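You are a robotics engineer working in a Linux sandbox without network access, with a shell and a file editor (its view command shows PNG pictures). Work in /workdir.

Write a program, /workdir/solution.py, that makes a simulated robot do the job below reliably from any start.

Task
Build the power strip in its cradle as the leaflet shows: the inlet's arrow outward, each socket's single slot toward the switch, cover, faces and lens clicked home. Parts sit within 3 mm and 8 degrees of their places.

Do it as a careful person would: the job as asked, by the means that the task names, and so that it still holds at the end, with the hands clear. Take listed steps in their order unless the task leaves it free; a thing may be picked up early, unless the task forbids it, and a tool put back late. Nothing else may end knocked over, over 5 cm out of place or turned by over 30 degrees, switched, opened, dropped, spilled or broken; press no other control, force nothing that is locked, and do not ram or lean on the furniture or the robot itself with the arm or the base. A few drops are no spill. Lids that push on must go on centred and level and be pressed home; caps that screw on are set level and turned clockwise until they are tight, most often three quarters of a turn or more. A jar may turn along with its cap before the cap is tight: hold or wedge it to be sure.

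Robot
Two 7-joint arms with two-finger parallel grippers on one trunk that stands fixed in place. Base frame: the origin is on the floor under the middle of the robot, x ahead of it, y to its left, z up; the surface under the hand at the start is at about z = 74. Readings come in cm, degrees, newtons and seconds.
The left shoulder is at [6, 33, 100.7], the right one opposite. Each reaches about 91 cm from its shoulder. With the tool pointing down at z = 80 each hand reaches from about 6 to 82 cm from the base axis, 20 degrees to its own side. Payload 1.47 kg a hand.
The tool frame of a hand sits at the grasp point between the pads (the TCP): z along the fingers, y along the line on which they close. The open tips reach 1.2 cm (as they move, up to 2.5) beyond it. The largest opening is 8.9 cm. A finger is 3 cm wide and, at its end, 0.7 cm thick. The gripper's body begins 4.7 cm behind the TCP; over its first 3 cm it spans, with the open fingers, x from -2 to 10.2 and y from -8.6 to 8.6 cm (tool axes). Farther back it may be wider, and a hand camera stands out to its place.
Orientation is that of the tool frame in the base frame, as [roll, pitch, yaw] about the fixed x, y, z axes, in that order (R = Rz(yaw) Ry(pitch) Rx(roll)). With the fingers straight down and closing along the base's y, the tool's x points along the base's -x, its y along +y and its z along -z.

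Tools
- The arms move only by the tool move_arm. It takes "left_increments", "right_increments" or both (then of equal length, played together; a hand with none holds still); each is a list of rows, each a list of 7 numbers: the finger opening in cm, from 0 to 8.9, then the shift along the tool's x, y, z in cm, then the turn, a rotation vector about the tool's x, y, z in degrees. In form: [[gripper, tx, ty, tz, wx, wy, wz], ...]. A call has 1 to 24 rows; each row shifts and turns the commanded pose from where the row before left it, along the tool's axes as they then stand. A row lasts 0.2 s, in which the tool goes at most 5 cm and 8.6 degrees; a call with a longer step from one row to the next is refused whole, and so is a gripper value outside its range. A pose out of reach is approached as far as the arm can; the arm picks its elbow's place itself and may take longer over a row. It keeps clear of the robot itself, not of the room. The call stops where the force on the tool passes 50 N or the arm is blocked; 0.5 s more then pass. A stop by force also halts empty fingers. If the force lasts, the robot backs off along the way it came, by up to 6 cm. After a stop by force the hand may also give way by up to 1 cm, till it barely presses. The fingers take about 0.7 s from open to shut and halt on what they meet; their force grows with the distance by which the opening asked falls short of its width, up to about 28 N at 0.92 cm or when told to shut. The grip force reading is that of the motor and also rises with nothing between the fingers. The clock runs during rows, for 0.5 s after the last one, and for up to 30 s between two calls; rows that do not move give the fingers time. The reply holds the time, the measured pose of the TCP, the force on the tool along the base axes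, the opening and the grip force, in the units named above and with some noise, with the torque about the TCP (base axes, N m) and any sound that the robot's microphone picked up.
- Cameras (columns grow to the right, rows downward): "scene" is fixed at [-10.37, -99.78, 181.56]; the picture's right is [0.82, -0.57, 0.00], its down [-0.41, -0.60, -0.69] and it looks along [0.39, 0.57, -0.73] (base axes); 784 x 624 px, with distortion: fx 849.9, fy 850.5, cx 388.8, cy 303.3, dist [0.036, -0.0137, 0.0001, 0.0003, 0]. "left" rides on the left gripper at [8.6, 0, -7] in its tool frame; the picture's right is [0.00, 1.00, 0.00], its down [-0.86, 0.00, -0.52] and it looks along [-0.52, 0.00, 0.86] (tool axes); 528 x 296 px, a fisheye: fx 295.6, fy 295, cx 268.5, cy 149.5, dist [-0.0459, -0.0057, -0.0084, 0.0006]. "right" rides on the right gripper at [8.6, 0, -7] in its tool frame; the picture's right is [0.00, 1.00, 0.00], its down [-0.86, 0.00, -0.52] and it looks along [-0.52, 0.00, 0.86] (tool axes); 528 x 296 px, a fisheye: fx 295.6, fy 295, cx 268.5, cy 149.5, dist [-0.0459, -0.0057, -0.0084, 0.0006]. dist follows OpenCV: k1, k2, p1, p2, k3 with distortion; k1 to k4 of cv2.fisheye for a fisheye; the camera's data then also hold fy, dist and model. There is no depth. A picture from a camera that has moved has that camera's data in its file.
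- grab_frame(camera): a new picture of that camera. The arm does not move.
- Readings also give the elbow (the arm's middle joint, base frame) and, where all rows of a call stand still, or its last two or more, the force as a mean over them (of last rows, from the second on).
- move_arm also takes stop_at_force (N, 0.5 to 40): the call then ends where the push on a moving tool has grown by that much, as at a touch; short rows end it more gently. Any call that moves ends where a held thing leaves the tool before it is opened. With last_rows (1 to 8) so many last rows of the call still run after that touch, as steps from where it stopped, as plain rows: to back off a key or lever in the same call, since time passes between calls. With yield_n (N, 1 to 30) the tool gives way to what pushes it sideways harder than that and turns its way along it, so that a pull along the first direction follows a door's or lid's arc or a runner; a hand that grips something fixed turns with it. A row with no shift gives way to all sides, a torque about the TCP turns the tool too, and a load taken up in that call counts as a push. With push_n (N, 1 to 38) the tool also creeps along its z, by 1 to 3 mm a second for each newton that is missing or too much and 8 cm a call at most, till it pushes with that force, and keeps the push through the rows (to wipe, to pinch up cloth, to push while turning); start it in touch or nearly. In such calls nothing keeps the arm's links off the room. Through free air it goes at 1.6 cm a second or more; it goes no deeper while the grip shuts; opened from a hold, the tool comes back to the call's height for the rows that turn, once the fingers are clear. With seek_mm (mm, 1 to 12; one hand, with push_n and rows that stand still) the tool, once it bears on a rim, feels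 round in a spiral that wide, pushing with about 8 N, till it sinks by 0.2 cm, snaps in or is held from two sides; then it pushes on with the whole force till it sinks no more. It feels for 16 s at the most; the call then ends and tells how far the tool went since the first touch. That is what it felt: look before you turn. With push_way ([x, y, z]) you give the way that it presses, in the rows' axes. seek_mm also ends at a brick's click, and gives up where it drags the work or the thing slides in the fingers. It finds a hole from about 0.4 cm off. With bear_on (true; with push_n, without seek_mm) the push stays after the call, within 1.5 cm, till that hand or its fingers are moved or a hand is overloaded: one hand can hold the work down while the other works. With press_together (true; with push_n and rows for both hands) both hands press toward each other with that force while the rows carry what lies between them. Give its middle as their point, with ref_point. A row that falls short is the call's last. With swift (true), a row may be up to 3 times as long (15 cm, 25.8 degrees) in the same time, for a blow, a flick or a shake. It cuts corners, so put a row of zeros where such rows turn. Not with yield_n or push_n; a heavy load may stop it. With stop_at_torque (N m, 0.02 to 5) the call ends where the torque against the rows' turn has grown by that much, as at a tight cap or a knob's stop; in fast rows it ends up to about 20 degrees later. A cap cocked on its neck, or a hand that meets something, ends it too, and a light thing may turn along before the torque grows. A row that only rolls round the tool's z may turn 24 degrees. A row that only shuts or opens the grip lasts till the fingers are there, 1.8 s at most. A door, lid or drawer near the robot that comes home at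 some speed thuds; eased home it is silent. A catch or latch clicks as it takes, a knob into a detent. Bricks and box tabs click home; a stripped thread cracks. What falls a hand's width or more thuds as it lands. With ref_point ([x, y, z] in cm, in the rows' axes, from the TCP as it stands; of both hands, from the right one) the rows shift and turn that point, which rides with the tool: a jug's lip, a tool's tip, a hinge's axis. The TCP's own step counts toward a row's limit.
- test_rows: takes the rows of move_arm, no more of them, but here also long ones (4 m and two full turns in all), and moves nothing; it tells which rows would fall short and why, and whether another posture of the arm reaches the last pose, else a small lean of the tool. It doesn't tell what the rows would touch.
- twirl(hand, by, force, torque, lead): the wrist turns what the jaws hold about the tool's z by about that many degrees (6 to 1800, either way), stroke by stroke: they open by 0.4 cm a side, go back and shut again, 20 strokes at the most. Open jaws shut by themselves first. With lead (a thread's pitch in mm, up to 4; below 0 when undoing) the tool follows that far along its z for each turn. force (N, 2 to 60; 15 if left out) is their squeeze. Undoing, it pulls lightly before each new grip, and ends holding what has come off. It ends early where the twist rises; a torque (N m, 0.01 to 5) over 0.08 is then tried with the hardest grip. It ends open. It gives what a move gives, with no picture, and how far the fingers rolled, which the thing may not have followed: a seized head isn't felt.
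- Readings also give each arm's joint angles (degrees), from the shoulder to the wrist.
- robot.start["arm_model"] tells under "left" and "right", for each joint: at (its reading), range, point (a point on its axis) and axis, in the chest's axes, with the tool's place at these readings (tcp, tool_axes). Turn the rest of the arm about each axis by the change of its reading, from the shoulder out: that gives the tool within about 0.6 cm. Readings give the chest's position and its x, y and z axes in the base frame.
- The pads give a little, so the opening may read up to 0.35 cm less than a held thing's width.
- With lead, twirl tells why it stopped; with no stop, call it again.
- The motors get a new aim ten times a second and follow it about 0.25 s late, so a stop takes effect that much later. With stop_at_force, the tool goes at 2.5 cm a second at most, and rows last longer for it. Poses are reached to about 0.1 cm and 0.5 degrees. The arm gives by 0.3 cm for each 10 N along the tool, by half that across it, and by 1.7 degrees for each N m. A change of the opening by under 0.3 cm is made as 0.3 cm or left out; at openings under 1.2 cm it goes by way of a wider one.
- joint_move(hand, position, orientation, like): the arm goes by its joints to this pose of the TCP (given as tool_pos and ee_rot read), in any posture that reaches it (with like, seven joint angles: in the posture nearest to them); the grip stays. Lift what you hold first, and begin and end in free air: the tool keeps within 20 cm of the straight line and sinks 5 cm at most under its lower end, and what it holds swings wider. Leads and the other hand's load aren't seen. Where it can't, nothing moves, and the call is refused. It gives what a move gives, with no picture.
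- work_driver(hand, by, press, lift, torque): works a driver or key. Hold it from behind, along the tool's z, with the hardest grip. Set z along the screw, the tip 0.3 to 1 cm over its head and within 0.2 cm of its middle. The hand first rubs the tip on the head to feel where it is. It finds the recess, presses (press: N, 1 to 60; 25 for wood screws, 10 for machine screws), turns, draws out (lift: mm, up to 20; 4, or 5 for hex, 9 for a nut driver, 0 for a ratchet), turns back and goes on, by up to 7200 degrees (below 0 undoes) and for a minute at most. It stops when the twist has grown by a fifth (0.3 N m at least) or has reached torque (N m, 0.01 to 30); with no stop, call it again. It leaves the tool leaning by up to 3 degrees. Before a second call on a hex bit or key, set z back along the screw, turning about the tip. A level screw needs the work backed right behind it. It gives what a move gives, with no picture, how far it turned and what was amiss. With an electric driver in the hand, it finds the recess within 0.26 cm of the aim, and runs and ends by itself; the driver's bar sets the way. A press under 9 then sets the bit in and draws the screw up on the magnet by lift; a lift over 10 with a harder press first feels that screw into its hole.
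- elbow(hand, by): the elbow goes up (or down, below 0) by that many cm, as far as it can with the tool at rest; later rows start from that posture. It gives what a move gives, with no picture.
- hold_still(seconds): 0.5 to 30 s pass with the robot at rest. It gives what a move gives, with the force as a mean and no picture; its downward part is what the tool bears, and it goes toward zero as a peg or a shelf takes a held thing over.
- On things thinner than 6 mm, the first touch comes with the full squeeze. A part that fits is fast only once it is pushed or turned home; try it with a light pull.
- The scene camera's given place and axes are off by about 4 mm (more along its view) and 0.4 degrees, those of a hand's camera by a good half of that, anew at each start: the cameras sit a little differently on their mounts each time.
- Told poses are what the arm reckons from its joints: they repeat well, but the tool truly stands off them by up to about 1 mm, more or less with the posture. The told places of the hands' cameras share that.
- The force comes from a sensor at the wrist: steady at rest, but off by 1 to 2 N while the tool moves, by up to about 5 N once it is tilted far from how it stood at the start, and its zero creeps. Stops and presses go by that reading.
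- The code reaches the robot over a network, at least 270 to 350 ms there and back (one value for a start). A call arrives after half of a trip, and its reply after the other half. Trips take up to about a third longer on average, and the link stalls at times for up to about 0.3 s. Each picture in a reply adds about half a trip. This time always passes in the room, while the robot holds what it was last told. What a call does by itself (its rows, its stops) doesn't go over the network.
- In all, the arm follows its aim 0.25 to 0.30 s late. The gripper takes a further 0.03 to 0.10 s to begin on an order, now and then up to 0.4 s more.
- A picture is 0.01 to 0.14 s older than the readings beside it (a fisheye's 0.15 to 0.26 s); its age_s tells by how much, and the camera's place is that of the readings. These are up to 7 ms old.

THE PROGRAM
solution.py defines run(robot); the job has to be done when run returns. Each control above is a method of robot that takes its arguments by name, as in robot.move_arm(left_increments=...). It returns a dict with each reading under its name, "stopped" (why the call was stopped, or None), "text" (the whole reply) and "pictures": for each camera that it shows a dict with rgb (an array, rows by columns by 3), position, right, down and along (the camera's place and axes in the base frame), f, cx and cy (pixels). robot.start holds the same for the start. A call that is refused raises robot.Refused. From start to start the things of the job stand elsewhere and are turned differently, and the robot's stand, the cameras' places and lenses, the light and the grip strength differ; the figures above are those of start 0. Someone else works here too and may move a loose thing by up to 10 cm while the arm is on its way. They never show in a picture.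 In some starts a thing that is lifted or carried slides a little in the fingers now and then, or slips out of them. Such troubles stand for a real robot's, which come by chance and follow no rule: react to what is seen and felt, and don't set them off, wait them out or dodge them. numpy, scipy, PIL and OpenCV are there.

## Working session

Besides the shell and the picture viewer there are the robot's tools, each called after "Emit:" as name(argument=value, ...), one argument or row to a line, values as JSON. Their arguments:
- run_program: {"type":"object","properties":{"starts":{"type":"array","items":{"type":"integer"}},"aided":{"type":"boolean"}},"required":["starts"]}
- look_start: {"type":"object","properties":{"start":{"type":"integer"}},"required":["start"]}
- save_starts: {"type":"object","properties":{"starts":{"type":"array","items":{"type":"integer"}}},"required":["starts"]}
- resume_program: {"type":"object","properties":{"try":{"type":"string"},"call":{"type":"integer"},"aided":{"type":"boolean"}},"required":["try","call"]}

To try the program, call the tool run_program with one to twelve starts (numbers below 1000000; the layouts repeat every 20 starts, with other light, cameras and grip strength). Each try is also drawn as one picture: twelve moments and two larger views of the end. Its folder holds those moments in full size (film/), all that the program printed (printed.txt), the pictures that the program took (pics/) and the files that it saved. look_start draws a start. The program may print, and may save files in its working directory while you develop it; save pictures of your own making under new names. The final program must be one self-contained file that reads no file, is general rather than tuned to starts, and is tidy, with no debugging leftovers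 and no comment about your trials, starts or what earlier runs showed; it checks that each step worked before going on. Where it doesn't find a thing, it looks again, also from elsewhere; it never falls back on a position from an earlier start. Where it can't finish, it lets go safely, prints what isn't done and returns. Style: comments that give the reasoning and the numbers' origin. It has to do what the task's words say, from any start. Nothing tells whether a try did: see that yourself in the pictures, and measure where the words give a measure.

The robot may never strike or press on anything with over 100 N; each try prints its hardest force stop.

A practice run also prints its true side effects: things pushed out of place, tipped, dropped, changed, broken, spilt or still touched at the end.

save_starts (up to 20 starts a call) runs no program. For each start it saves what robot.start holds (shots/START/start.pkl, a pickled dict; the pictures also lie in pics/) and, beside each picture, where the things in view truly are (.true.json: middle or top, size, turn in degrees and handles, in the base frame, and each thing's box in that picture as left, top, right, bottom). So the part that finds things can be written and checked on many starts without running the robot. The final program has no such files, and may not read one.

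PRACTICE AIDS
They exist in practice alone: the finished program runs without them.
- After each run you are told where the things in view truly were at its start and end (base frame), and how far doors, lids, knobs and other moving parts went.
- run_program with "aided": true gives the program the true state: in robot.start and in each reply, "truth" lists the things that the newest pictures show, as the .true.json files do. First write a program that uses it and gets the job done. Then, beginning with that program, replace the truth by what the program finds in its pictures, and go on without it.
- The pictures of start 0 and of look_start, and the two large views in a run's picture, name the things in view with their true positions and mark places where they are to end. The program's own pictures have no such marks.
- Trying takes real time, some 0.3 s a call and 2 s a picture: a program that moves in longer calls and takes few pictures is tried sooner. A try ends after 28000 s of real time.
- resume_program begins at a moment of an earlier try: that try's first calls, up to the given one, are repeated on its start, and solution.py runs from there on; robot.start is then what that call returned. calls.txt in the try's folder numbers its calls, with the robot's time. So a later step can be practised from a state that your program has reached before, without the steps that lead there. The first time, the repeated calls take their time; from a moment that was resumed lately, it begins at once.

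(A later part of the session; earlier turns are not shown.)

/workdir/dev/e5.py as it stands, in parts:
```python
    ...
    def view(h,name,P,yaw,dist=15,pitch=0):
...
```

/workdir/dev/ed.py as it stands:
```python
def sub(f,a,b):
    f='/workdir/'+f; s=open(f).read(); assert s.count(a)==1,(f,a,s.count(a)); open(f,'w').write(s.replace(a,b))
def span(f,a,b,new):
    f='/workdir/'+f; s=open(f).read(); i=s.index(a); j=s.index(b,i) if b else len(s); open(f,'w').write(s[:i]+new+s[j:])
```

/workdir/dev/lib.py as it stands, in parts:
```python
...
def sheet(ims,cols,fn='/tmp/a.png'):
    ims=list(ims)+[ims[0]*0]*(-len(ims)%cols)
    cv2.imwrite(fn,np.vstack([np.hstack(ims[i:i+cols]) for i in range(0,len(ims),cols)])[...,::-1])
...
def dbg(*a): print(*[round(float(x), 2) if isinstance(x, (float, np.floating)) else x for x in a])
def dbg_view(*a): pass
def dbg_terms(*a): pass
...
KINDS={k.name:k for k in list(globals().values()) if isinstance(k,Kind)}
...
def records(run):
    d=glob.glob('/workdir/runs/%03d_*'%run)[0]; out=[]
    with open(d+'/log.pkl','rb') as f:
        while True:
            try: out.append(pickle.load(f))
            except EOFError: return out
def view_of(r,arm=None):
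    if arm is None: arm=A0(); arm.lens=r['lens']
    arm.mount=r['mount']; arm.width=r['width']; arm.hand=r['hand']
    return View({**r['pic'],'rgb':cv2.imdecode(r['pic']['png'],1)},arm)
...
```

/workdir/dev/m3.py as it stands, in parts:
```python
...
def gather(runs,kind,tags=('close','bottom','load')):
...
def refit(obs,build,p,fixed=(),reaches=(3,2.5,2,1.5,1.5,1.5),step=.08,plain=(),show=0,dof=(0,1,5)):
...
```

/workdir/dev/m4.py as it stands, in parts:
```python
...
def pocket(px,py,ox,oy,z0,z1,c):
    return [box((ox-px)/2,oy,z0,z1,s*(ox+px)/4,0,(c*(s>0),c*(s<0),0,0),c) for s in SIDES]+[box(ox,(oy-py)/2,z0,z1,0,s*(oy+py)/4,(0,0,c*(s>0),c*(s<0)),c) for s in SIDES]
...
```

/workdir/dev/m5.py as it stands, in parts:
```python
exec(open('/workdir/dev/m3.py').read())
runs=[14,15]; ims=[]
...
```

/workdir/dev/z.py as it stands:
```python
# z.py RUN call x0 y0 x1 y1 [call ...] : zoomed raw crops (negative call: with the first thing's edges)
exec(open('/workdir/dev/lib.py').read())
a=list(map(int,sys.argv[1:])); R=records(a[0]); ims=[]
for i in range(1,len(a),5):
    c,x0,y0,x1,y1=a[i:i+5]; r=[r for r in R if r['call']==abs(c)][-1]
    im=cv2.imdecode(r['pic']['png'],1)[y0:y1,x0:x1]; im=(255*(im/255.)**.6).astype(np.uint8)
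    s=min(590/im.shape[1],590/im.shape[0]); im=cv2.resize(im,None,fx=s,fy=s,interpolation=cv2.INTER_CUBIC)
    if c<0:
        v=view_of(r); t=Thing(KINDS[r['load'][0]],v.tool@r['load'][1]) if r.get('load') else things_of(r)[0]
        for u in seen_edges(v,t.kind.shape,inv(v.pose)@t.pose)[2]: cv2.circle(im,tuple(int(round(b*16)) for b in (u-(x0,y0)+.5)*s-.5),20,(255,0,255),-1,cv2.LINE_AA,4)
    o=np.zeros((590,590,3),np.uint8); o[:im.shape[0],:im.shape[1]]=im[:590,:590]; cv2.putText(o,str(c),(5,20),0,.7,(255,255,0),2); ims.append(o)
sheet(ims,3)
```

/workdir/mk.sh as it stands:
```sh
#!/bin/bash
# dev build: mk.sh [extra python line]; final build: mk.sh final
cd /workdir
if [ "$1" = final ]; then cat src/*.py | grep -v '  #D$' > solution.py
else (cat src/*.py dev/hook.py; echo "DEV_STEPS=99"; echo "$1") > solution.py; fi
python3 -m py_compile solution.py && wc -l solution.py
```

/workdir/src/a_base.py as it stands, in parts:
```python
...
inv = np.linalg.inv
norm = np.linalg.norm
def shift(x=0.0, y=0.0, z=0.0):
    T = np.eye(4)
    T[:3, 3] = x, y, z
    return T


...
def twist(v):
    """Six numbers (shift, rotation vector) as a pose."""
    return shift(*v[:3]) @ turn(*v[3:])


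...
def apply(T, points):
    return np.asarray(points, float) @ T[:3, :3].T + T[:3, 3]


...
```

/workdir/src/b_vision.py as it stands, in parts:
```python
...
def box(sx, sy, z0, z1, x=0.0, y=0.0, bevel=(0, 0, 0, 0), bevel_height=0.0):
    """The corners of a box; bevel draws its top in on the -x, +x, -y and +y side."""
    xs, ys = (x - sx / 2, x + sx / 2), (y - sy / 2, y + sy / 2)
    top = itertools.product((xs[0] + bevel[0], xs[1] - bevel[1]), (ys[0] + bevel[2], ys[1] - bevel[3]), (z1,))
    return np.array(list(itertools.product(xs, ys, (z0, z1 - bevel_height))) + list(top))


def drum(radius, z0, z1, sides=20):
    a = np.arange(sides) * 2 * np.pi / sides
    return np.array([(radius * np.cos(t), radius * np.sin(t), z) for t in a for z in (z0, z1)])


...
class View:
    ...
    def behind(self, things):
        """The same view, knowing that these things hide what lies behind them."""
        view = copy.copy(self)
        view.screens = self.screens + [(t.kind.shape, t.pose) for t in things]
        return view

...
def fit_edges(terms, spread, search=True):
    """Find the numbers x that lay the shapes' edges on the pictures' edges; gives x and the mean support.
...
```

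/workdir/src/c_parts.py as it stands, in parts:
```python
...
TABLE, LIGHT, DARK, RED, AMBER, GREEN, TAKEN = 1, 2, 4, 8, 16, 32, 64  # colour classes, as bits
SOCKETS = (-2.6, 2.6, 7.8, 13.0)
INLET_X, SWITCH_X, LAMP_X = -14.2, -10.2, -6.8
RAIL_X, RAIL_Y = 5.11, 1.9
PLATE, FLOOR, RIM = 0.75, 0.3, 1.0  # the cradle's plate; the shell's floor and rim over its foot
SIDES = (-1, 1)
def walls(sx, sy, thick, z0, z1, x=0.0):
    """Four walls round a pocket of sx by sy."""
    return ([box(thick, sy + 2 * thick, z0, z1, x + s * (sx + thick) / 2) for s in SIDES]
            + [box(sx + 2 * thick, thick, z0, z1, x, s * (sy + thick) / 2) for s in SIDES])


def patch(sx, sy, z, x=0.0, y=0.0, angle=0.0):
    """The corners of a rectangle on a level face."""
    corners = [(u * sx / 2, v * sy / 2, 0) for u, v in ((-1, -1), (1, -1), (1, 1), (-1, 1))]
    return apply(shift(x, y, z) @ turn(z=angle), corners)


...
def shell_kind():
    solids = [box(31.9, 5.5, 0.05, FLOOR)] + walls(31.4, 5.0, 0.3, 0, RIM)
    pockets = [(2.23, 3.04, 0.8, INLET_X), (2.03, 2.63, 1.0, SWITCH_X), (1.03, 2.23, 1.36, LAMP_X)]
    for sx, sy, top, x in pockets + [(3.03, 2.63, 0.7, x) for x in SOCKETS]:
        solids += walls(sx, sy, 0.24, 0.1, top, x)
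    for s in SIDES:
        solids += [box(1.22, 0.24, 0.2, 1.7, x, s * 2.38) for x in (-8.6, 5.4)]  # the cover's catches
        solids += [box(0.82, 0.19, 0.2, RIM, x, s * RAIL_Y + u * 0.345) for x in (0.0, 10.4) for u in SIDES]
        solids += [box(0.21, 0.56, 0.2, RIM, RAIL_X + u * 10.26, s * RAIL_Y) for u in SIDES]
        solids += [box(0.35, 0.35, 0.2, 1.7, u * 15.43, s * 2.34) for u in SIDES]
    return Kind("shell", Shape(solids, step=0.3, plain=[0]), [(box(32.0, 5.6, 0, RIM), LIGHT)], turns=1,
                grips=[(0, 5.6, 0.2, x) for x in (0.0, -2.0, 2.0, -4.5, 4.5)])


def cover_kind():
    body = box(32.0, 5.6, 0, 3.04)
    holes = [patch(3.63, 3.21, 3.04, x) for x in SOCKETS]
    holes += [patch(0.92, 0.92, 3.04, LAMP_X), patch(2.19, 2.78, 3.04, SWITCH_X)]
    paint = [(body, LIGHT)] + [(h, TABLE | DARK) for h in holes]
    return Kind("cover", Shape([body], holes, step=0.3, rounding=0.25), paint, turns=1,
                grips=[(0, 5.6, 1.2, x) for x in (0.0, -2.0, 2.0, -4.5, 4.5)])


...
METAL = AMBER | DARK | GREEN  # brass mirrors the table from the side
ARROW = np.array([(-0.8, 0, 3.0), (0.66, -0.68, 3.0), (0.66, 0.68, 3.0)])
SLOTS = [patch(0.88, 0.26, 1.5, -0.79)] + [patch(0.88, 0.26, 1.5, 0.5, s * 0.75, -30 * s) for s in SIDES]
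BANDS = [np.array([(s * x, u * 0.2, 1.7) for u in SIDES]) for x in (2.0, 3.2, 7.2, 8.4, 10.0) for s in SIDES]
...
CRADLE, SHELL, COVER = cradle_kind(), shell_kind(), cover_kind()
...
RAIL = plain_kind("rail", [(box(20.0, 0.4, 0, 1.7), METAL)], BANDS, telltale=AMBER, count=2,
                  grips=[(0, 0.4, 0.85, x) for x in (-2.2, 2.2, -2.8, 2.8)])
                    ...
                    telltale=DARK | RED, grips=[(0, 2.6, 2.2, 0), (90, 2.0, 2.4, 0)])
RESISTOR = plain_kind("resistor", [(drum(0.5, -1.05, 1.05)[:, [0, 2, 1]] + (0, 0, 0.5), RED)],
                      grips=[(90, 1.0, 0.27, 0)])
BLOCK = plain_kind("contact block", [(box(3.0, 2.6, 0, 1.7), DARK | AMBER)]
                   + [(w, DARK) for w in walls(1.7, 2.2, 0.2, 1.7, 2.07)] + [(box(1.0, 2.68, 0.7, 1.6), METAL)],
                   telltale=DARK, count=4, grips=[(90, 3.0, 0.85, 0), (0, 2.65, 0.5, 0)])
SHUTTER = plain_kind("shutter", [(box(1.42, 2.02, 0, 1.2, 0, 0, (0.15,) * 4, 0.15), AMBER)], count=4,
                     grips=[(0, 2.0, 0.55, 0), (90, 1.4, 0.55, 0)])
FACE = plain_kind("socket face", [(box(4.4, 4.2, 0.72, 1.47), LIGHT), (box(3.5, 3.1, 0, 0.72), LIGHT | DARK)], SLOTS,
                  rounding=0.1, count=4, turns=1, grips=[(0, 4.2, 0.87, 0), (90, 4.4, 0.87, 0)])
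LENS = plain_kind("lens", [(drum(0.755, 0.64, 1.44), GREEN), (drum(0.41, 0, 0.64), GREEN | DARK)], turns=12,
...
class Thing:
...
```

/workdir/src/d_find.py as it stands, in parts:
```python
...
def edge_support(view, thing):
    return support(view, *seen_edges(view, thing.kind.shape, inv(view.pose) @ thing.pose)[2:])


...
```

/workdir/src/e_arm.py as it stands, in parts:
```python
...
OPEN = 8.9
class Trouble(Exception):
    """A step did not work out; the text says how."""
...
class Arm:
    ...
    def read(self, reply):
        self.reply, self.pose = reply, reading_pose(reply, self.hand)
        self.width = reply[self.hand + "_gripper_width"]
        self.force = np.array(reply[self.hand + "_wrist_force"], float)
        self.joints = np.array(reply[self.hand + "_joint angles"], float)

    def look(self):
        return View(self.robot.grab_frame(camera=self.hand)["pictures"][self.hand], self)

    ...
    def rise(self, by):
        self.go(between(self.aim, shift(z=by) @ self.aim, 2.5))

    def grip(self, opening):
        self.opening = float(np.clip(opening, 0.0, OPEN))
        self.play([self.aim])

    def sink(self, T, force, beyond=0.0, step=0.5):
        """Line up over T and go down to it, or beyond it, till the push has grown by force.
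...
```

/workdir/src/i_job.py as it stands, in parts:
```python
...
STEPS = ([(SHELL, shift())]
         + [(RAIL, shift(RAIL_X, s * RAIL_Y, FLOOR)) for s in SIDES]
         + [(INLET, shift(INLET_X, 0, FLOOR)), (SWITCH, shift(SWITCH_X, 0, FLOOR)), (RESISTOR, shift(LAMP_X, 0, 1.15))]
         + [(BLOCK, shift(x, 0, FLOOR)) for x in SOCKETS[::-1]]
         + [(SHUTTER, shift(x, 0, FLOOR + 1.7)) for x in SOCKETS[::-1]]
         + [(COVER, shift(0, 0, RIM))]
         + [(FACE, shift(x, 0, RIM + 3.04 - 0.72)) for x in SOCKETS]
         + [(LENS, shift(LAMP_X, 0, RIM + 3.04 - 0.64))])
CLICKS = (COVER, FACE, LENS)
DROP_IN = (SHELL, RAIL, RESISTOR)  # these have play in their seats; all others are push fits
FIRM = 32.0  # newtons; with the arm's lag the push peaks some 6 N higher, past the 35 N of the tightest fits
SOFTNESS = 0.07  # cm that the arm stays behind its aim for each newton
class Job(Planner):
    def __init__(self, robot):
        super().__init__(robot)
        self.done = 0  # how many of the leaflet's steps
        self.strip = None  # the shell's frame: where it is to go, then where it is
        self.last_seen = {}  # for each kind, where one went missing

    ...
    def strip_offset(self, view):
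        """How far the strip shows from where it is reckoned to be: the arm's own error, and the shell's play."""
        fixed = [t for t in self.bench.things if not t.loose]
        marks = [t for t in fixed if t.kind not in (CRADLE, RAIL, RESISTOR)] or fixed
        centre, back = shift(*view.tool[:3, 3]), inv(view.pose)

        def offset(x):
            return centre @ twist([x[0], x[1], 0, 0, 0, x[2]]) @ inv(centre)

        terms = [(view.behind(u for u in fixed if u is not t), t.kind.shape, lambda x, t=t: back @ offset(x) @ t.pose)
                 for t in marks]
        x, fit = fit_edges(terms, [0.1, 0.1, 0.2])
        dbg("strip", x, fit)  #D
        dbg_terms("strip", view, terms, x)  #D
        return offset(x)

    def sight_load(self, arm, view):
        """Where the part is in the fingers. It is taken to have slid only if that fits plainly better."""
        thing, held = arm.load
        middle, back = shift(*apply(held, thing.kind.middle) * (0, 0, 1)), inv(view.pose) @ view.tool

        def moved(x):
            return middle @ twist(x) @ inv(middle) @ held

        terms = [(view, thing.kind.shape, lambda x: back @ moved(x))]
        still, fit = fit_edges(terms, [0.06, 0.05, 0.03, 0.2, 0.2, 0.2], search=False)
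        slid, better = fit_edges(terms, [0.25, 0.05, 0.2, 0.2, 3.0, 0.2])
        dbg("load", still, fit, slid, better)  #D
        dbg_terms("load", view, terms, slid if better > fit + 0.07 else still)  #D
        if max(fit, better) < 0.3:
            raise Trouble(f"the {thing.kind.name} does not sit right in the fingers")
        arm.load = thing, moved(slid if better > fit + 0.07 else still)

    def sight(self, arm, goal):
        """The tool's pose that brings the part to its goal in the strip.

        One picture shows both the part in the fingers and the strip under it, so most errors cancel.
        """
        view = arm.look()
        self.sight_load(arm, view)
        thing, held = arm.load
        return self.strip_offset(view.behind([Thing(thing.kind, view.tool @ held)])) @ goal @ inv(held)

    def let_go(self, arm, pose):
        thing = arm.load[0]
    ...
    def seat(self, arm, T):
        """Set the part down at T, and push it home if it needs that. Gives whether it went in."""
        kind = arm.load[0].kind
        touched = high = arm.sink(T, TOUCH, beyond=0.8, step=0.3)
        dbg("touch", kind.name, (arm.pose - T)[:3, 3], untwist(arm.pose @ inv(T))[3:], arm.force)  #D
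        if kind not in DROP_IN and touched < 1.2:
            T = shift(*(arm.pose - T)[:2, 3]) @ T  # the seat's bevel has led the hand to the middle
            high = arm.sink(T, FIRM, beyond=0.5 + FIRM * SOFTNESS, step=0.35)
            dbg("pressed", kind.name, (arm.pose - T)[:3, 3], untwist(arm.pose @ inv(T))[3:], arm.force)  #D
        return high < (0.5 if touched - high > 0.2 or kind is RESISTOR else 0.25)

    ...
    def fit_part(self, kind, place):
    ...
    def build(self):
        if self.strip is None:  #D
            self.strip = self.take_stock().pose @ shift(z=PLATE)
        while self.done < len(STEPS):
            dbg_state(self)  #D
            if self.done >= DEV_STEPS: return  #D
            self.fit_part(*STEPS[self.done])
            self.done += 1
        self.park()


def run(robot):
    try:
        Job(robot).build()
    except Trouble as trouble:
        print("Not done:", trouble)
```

```bash
cd /workdir && python3 - <<'E'
exec(open('dev/ed.py').read())
f='src/c_parts.py'
sub(f,'RAIL_X, RAIL_Y = 5.11, 1.9','RAIL_X, RAIL_Y = 5.01, 1.9')
sub(f,'PLATE, FLOOR, RIM = 0.75, 0.3, 1.0  # the cradle\'s plate; the shell\'s floor and rim over its foot','PLATE, FLOOR, RIM, LID = 0.75, 0.3, 1.1, 3.1  # heights of the cradle\'s plate, the shell\'s floor and rim, the cover')
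sub(f,"""walls(31.4, 5.0, 0.3, 0, RIM)
    pockets = [(2.23, 3.04, 0.8, INLET_X), (2.03, 2.63, 1.0, SWITCH_X), (1.03, 2.23, 1.36, LAMP_X)]
    for sx, sy, top, x in pockets + [(3.03, 2.63, 0.7, x) for x in SOCKETS]:
        solids += walls(sx, sy, 0.24, 0.1, top, x)""","""walls(31.4, 5.0, 0.3, 0.1, RIM)
    pockets = [(2.26, 3.06, 0.82, INLET_X), (2.06, 2.66, 1.04, SWITCH_X), (1.08, 2.28, 1.4, LAMP_X)]
    for sx, sy, top, x in pockets + [(3.05, 2.66, 0.72, x) for x in SOCKETS]:
        solids += walls(sx, sy, 0.23, 0.1, top, x)""")
sub(f,"box(1.22, 0.24, 0.2, 1.7, x, s * 2.38)","box(1.22, 0.24, 0.2, 1.8, x, s * 2.37)")
sub(f,"RAIL_X + u * 10.26","RAIL_X + u * 10.17")
sub(f,"box(0.35, 0.35, 0.2, 1.7, u * 15.43","box(0.35, 0.35, 0.2, 1.8, u * 15.43")
sub(f,"""    body = box(32.0, 5.6, 0, 3.04)
    holes = [patch(3.63, 3.21, 3.04, x) for x in SOCKETS]
    holes += [patch(0.92, 0.92, 3.04, LAMP_X), patch(2.19, 2.78, 3.04, SWITCH_X)]""","""    body = box(32.0, 5.6, 0, LID)
    holes = [patch(3.6, 3.2, LID, x) for x in SOCKETS]
    holes += [patch(0.92, 0.92, LID, LAMP_X), patch(2.19, 2.78, LID, SWITCH_X)]""")
sub(f,"rounding=0.25), paint","rounding=0.3), paint")
sub(f,"""def patch(""","""def pocket(sx, sy, thick, z0, z1, bevel):
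    \"\"\"The same with a bevel round the pocket's mouth.\"\"\"
    return ([box(thick, sy + 2 * thick, z0, z1, s * (sx + thick) / 2, 0, (bevel * (s > 0), bevel * (s < 0), 0, 0), bevel)
             for s in SIDES]
            + [box(sx + 2 * thick, thick, z0, z1, 0, s * (sy + thick) / 2, (0, 0, bevel * (s > 0), bevel * (s < 0)), bevel)
               for s in SIDES])


def patch(""")
sub(f,"walls(1.7, 2.2, 0.2, 1.7, 2.07)","pocket(1.48, 2.04, 0.29, 1.7, 2.04, 0.11)")
sub(f,"drum(0.5, -1.05, 1.05)","drum(0.5, -1.0, 1.0)")
sub(f,"box(1.42, 2.02, 0, 1.2, 0, 0, (0.15,) * 4, 0.15)","box(1.41, 2.01, 0.05, 1.2, 0, 0, (0.15,) * 4, 0.17)")
sub(f,"ARROW = np.array([(-0.8, 0, 3.0), (0.66, -0.68, 3.0), (0.66, 0.68, 3.0)])","ARROW = np.array([(-0.77, 0, 3.0), (0.65, -0.66, 3.0), (0.65, 0.66, 3.0)])")
sub(f,"[(box(4.4, 4.2, 0.72, 1.47), LIGHT), (box(3.5, 3.1, 0, 0.72), LIGHT | DARK)]","[(box(4.42, 4.19, 0.74, 1.49), LIGHT), (box(3.5, 3.1, 0, 0.74), LIGHT | DARK)]")
f='src/i_job.py'
sub(f,"RIM + 3.04 - 0.72","RIM + LID - 0.72"); sub(f,"RIM + 3.04 - 0.64","RIM + LID - 0.66")
sub(f,"DROP_IN = (SHELL, RAIL, RESISTOR)","DROP_IN = (SHELL, RESISTOR)")
sub(f,"""        marks = [t for t in fixed if t.kind not in (CRADLE, RAIL, RESISTOR)] or fixed
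""","""        marks = [t for t in fixed if t.kind is not CRADLE]
        if sum(len(edge_support(view.behind(u for u in fixed if u is not t), t)) for t in marks) < 40:
            marks = fixed
""")
span(f,"    def sight_load(","    def sight(",'''    def sight_load(self, arm, view):
        """Bring up to date where the part is in the fingers. Gives whether it has stayed as it was taken.

        Sizes that are off by a hair make a small part seem nearer or farther, so only what it has moved
        across the line of sight counts.
        """
        thing, held = arm.load
        middle, back = shift(*apply(held, thing.kind.middle) * (0, 0, 1)), inv(view.pose) @ view.tool
        sight = (middle - inv(back))[:3, 3] * (1, 0, 1)
        sight /= norm(sight)

        def moved(x):
            return middle @ twist(x[:6] + x[6] * np.r_[sight, 0, 0, 0]) @ inv(middle) @ held

        small = thing.kind.length < 9
        terms = [(view, thing.kind.shape, lambda x: back @ moved(x))]
        still, fit = fit_edges(terms, [0.06, 0.05, 0.02, 0.2, 0.3, 0.2, 0.15 if small else 0.02], search=False)
        slid, better = fit_edges(terms, [0.3, 0.05, 0.3, 0.2, 3.0, 0.2, 0.02])
        across = np.cross(sight, slid[:3])[1]
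        dbg("load", still, fit, slid, better, "across", across)  #D
        dbg_terms("load", view, terms, slid if better > fit + 0.07 else still)  #D
        if max(fit, better) < 0.3:
            raise Trouble(f"the {thing.kind.name} does not sit right in the fingers")
        stayed = better < fit + 0.07 or (small and abs(across) < 0.08 and abs(slid[4]) < 3)
        arm.load = thing, moved((still if stayed else slid) * (1, 1, 1, 1, 1, 1, 0))
        return stayed

''')
sub(f,"""            high = arm.sink(T, FIRM, beyond=0.5 + FIRM * SOFTNESS, step=0.35)
""","""            force = FIRM / 2 if kind is RAIL else FIRM
            high = arm.sink(T, force, beyond=0.5 + force * SOFTNESS, step=0.35)
""")
sub(f,"""            self.fit_part(*STEPS[self.done])
""","""            try:
                self.fit_part(*STEPS[self.done])
            except Trouble as trouble:
                print("TROUBLE", trouble)
                arm = self.working
                dbg_view("trouble", arm.look(), [])
                arm.load = None
                arm.grip(OPEN)
                arm.rise(10)
                dbg_view("trouble", arm.look(), [])
                self.robot.grab_frame(camera="scene")
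                self.troubles += 1
                if self.troubles > 3: raise
                continue
""")
sub(f,"        self.done = 0 ","        self.robot, self.troubles = robot, 0\n        self.done = 0 ")
E
./mk.sh; python3 - <<'E'
exec(open('/workdir/dev/lib.py').read())
class J(Job):
    def __init__(s): pass
for r in records(15):
    if r['tag']=='load':
        v=view_of(r); v.arm.load=(Thing(KINDS[r['load'][0]],np.eye(4)),r['load'][1]); print(r['call'],r['load'][0][:8],end=' '); s=J().sight_load(v.arm,v)
        if not s: print('   SLID')
E
```

```text
1578 solution.py
67 shell load [ 0.01 -0.01  0.   -0.   -0.05  0.23  0.  ] 0.67 [-0.02 -0.01 -0.02  0.01 -0.34  0.24  0.  ] 0.68 across -0.03
82 rail load [-0.02 -0.01  0.   -0.    0.06 -0.03  0.  ] 0.83 [-0.01 -0.01  0.02 -0.    0.48 -0.03  0.  ] 0.84 across 0.01
85 rail load [ 0.01  0.   -0.    0.   -0.03 -0.01 -0.  ] 0.65 [ 0.08  0.01 -0.08  0.    0.11 -0.01 -0.  ] 0.75 across 0.01
   SLID
88 rail load [ 0.    0.    0.    0.   -0.04  0.02  0.  ] 0.72 [ 0.    0.    0.    0.   -0.17  0.02  0.  ] 0.72 across 0.0
91 rail load [-0.   -0.01 -0.   -0.    0.05  0.03 -0.  ] 0.8 [-0.   -0.01 -0.04 -0.   -0.15  0.04 -0.  ] 0.81 across -0.03
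94 rail load [ 0.    0.   -0.    0.    0.    0.01 -0.  ] 0.84 [-0.    0.   -0.04  0.   -0.39  0.01 -0.  ] 0.85 across -0.03
97 rail load [-0.   -0.01 -0.   -0.   -0.04 -0.    0.  ] 0.83 [-0.01 -0.01 -0.   -0.   -0.31 -0.    0.  ] 0.83 across -0.01
100 rail load [-0.    0.01  0.    0.   -0.02  0.03  0.  ] 0.79 [-0.01  0.01  0.01  0.   -0.64  0.02  0.  ] 0.83 across -0.0
115 rail load [-0.01 -0.    0.   -0.   -0.09  0.01  0.  ] 0.87 [-0.02 -0.   -0.   -0.   -0.69  0.01  0.  ] 0.9 across -0.02
118 rail load [-0.   -0.01  0.   -0.   -0.05  0.02  0.  ] 0.73 [ 0.16 -0.02 -0.18 -0.    1.98  0.01 -0.  ] 0.79 across 0.0
134 inlet load [-0.04 -0.   -0.    0.02  0.17 -0.01  0.1 ] 0.82 [-0.18 -0.01  0.18  0.03  0.88 -0.02  0.  ] 0.89 across -0.02
150 switch load [-0.04  0.   -0.   -0.06 -0.24  0.02  0.06] 0.82 [-0.05  0.    0.01 -0.06 -0.62  0.02  0.  ] 0.84 across -0.04
214 resistor load [-0.01  0.   -0.    0.    0.02  0.    0.03] 0.97 [-0.03  0.    0.02  0.    0.21  0.    0.  ] 0.98 across -0.01
231 contact  load [-0.03 -0.01 -0.   -0.03 -0.03  0.02 -0.01] 0.35 [-0.07 -0.01  0.22 -0.01  0.36  0.02  0.  ] 0.56 across 0.1
   SLID
247 contact  load [-0.03 -0.01 -0.    0.01 -0.06  0.01 -0.04] 0.64 [-0.   -0.01 -0.04  0.01 -0.22  0.01 -0.  ] 0.65 across -0.03
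263 contact  load [-0.   -0.01  0.   -0.02 -0.09  0.04  0.01] 0.62 [-0.01 -0.01  0.01 -0.02 -0.31  0.03  0.  ] 0.62 across -0.0
278 contact  load [-0.03 -0.01 -0.    0.02 -0.14 -0.01  0.02] 0.5 [-0.05 -0.01  0.03  0.03 -0.73 -0.02  0.  ] 0.5 across -0.02
292 contact  load [ 0.11 -0.    0.01 -0.    0.07  0.02 -0.06] 0.37 [ 0.03 -0.01  0.18 -0.01 -1.72  0.01  0.  ] 0.45 across 0.15
   SLID
310 shutter load [-0.01  0.    0.    0.01  0.05 -0.01  0.12] 0.85 [-0.13  0.    0.14  0.01  0.66 -0.01  0.  ] 0.88 across -0.0
327 shutter load [-0.01 -0.    0.   -0.01  0.01  0.01  0.04] 0.81 [-0.04 -0.    0.03 -0.01  0.46  0.01  0.  ] 0.81 across -0.01
343 shutter load [-0.05  0.01 -0.   -0.01  0.02  0.01  0.  ] 0.87 [-0.05  0.01 -0.   -0.01  0.24  0.01  0.  ] 0.87 across -0.04
360 shutter load [-0.08  0.01 -0.01  0.    0.07 -0.    0.07] 0.85 [-0.13  0.01  0.06 -0.01  0.69  0.01  0.  ] 0.88 across -0.06
377 cover load [ 0.01 -0.02  0.   -0.06 -0.22 -0.14  0.  ] 0.78 [ 0.   -0.02 -0.   -0.05 -0.31 -0.14 -0.  ] 0.78 across 0.0
392 socket f load [-0.01 -0.01  0.   -0.06 -0.13  0.04  0.04] 0.64 [-0.07 -0.01  0.02 -0.07  1.51  0.05  0.  ] 0.71 across -0.04
408 socket f load [ 0.   -0.    0.   -0.02 -0.07  0.05  0.04] 0.63 [-0.05  0.01  0.09 -0.01 -1.61 -0.    0.  ] 0.7 across 0.02
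423 socket f load [ 0.03  0.01  0.01 -0.01  0.01  0.02  0.07] 0.64 [-0.05  0.01  0.13 -0.01 -1.5   0.01  0.  ] 0.73 across 0.05
440 socket f load [ 0.03  0.    0.   -0.01  0.01  0.01  0.05] 0.65 [-0.05  0.    0.12  0.01 -1.26 -0.03  0.  ] 0.67 across 0.04
455 lens load [-0.01 -0.01 -0.   -0.    0.   -0.    0.01] 0.75 [-0.03 -0.01  0.02 -0.    0.02 -0.    0.  ] 0.75 across -0.01
```

```bash
cd /workdir && cat > dev/m4.py <<'E'
exec(open('/workdir/dev/m3.py').read())
runs=[15]; ims=[]
for b,h in ((.15,.15),(.1,.4)):
  ims+=refit(gather(runs,FACE),lambda p:([box(p['sx'],p['sy'],p['z0'],p['z1'],0,0,(p['b'],)*4,p['h']),box(3.5,3.1,0,p['z0'])],[patch(p['l'],p['w'],p['z1'],p['x1'])]+[patch(p['l'],p['w'],p['z1'],p['x2'],s*p['y2'],-30*s) for s in SIDES]),dict(sx=4.4,sy=4.2,z0=.72,z1=1.5,l=.88,w=.26,x1=-.79,x2=.5,y2=.75,b=b,h=h),show=2)
sheet(ims,2)
E
python3 dev/m4.py; cp /tmp/a.png /tmp/b.png; python3 dev/z.py 15 387 180 90 360 250 392 180 90 360 250 398 180 70 360 230; python3 -c "
import cv2,numpy as np
a=cv2.imread('/tmp/a.png');b=cv2.imread('/tmp/b.png');b=np.hstack([b[:440],b[440:]]);b=np.pad(b,((0,0),(0,10),(0,0)));cv2.imwrite('/tmp/a.png',np.vstack([a,b]))"
```

```text
12 views, support 0.82 sx=4.268(8) sy=4.179(6) z0=0.592(8) z1=1.468(5) l=0.892(9) w=0.262(4) x1=-0.790(8) x2=0.513(5) y2=0.752(4) b=0.014(3) h=0.078(17)
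12 views, support 0.83 sx=4.267(8) sy=4.176(7) z0=0.592(9) z1=1.469(5) l=0.892(9) w=0.262(4) x1=-0.790(8) x2=0.513(5) y2=0.752(4) b=0.013(4) h=0.042(31)
```

View /tmp/a.png

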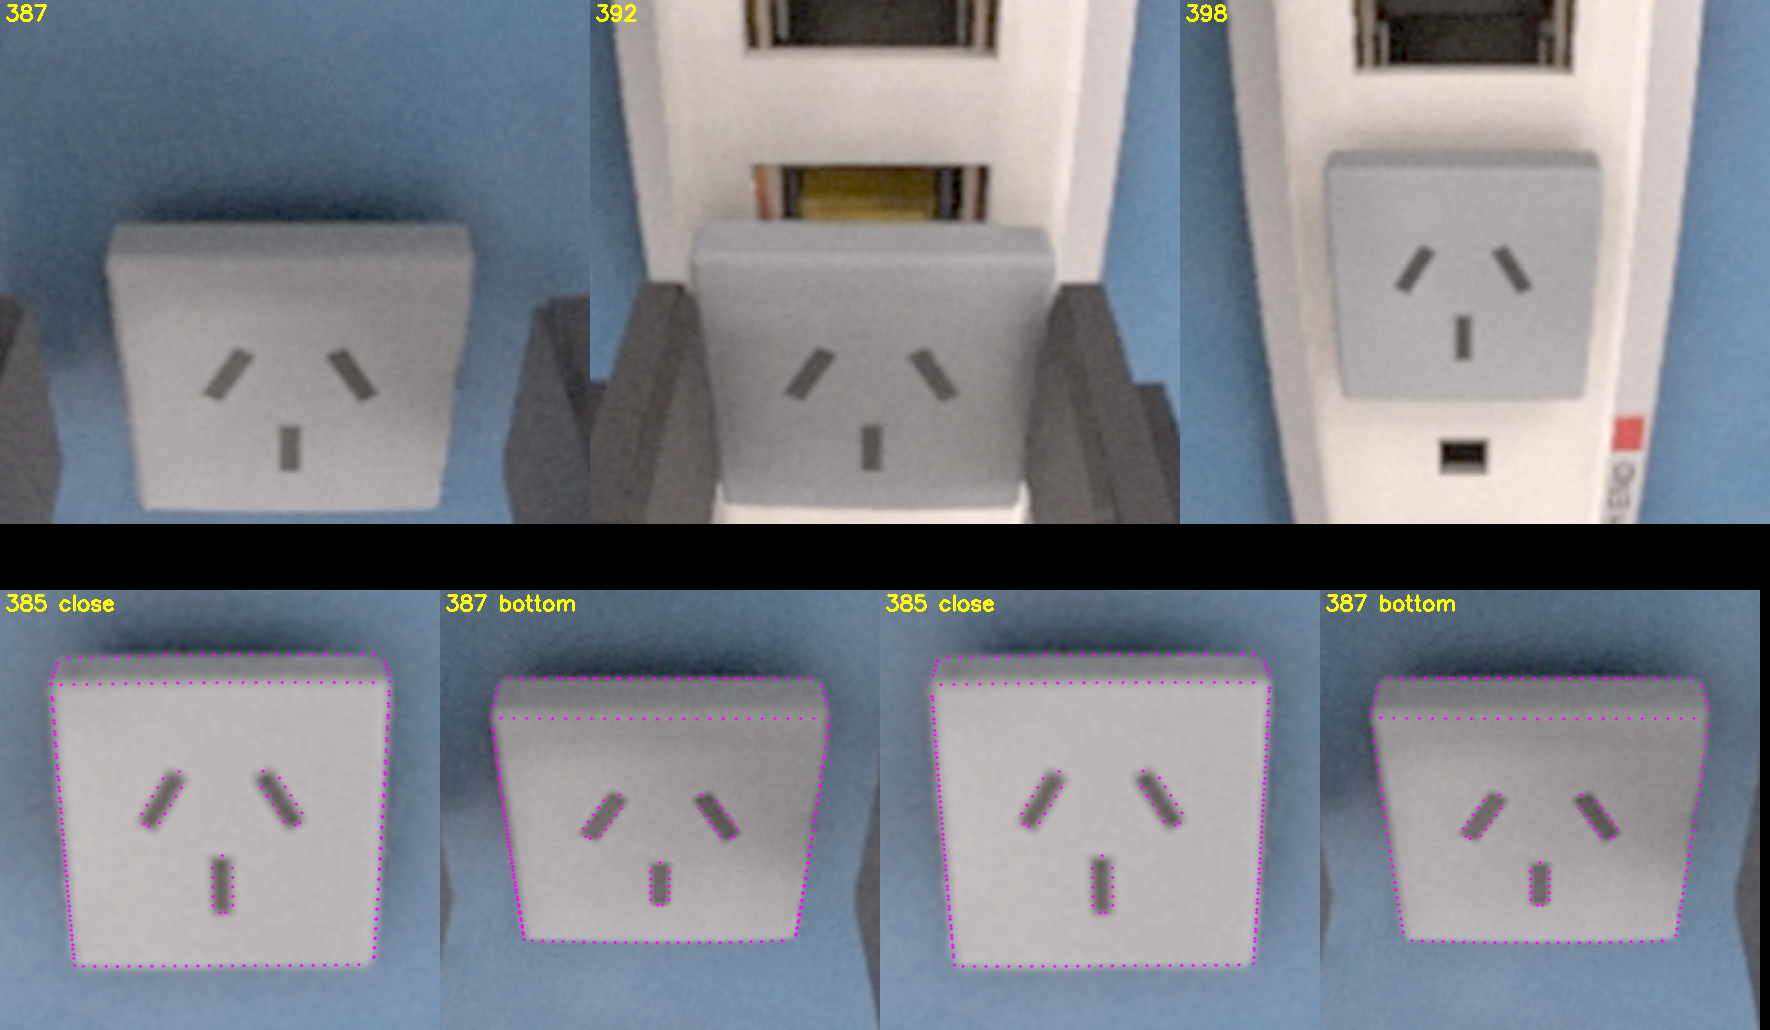

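```bash
cd /workdir && python3 - <<'E'
exec(open('dev/ed.py').read())
f='src/c_parts.py'
sub(f,"[(box(4.42, 4.19, 0.74, 1.49), LIGHT), (box(3.5, 3.1, 0, 0.74), LIGHT | DARK)]","[(box(4.42, 4.2, 0.63, 1.48), LIGHT), (box(3.5, 3.1, 0, 0.63), LIGHT | DARK)]")
sub(f,"rounding=0.1, count=4, turns=1","rounding=0.18, count=4, turns=1")
sub(f,"SLOTS = [patch(0.88, 0.26, 1.5, -0.79)] + [patch(0.88, 0.26, 1.5, 0.5,","SLOTS = [patch(0.89, 0.26, 1.48, -0.79)] + [patch(0.89, 0.26, 1.48, 0.51,")
sub('src/i_job.py',"RIM + LID - 0.72","RIM + LID - 0.7")
E
./mk.sh
```

```text
1578 solution.py
```

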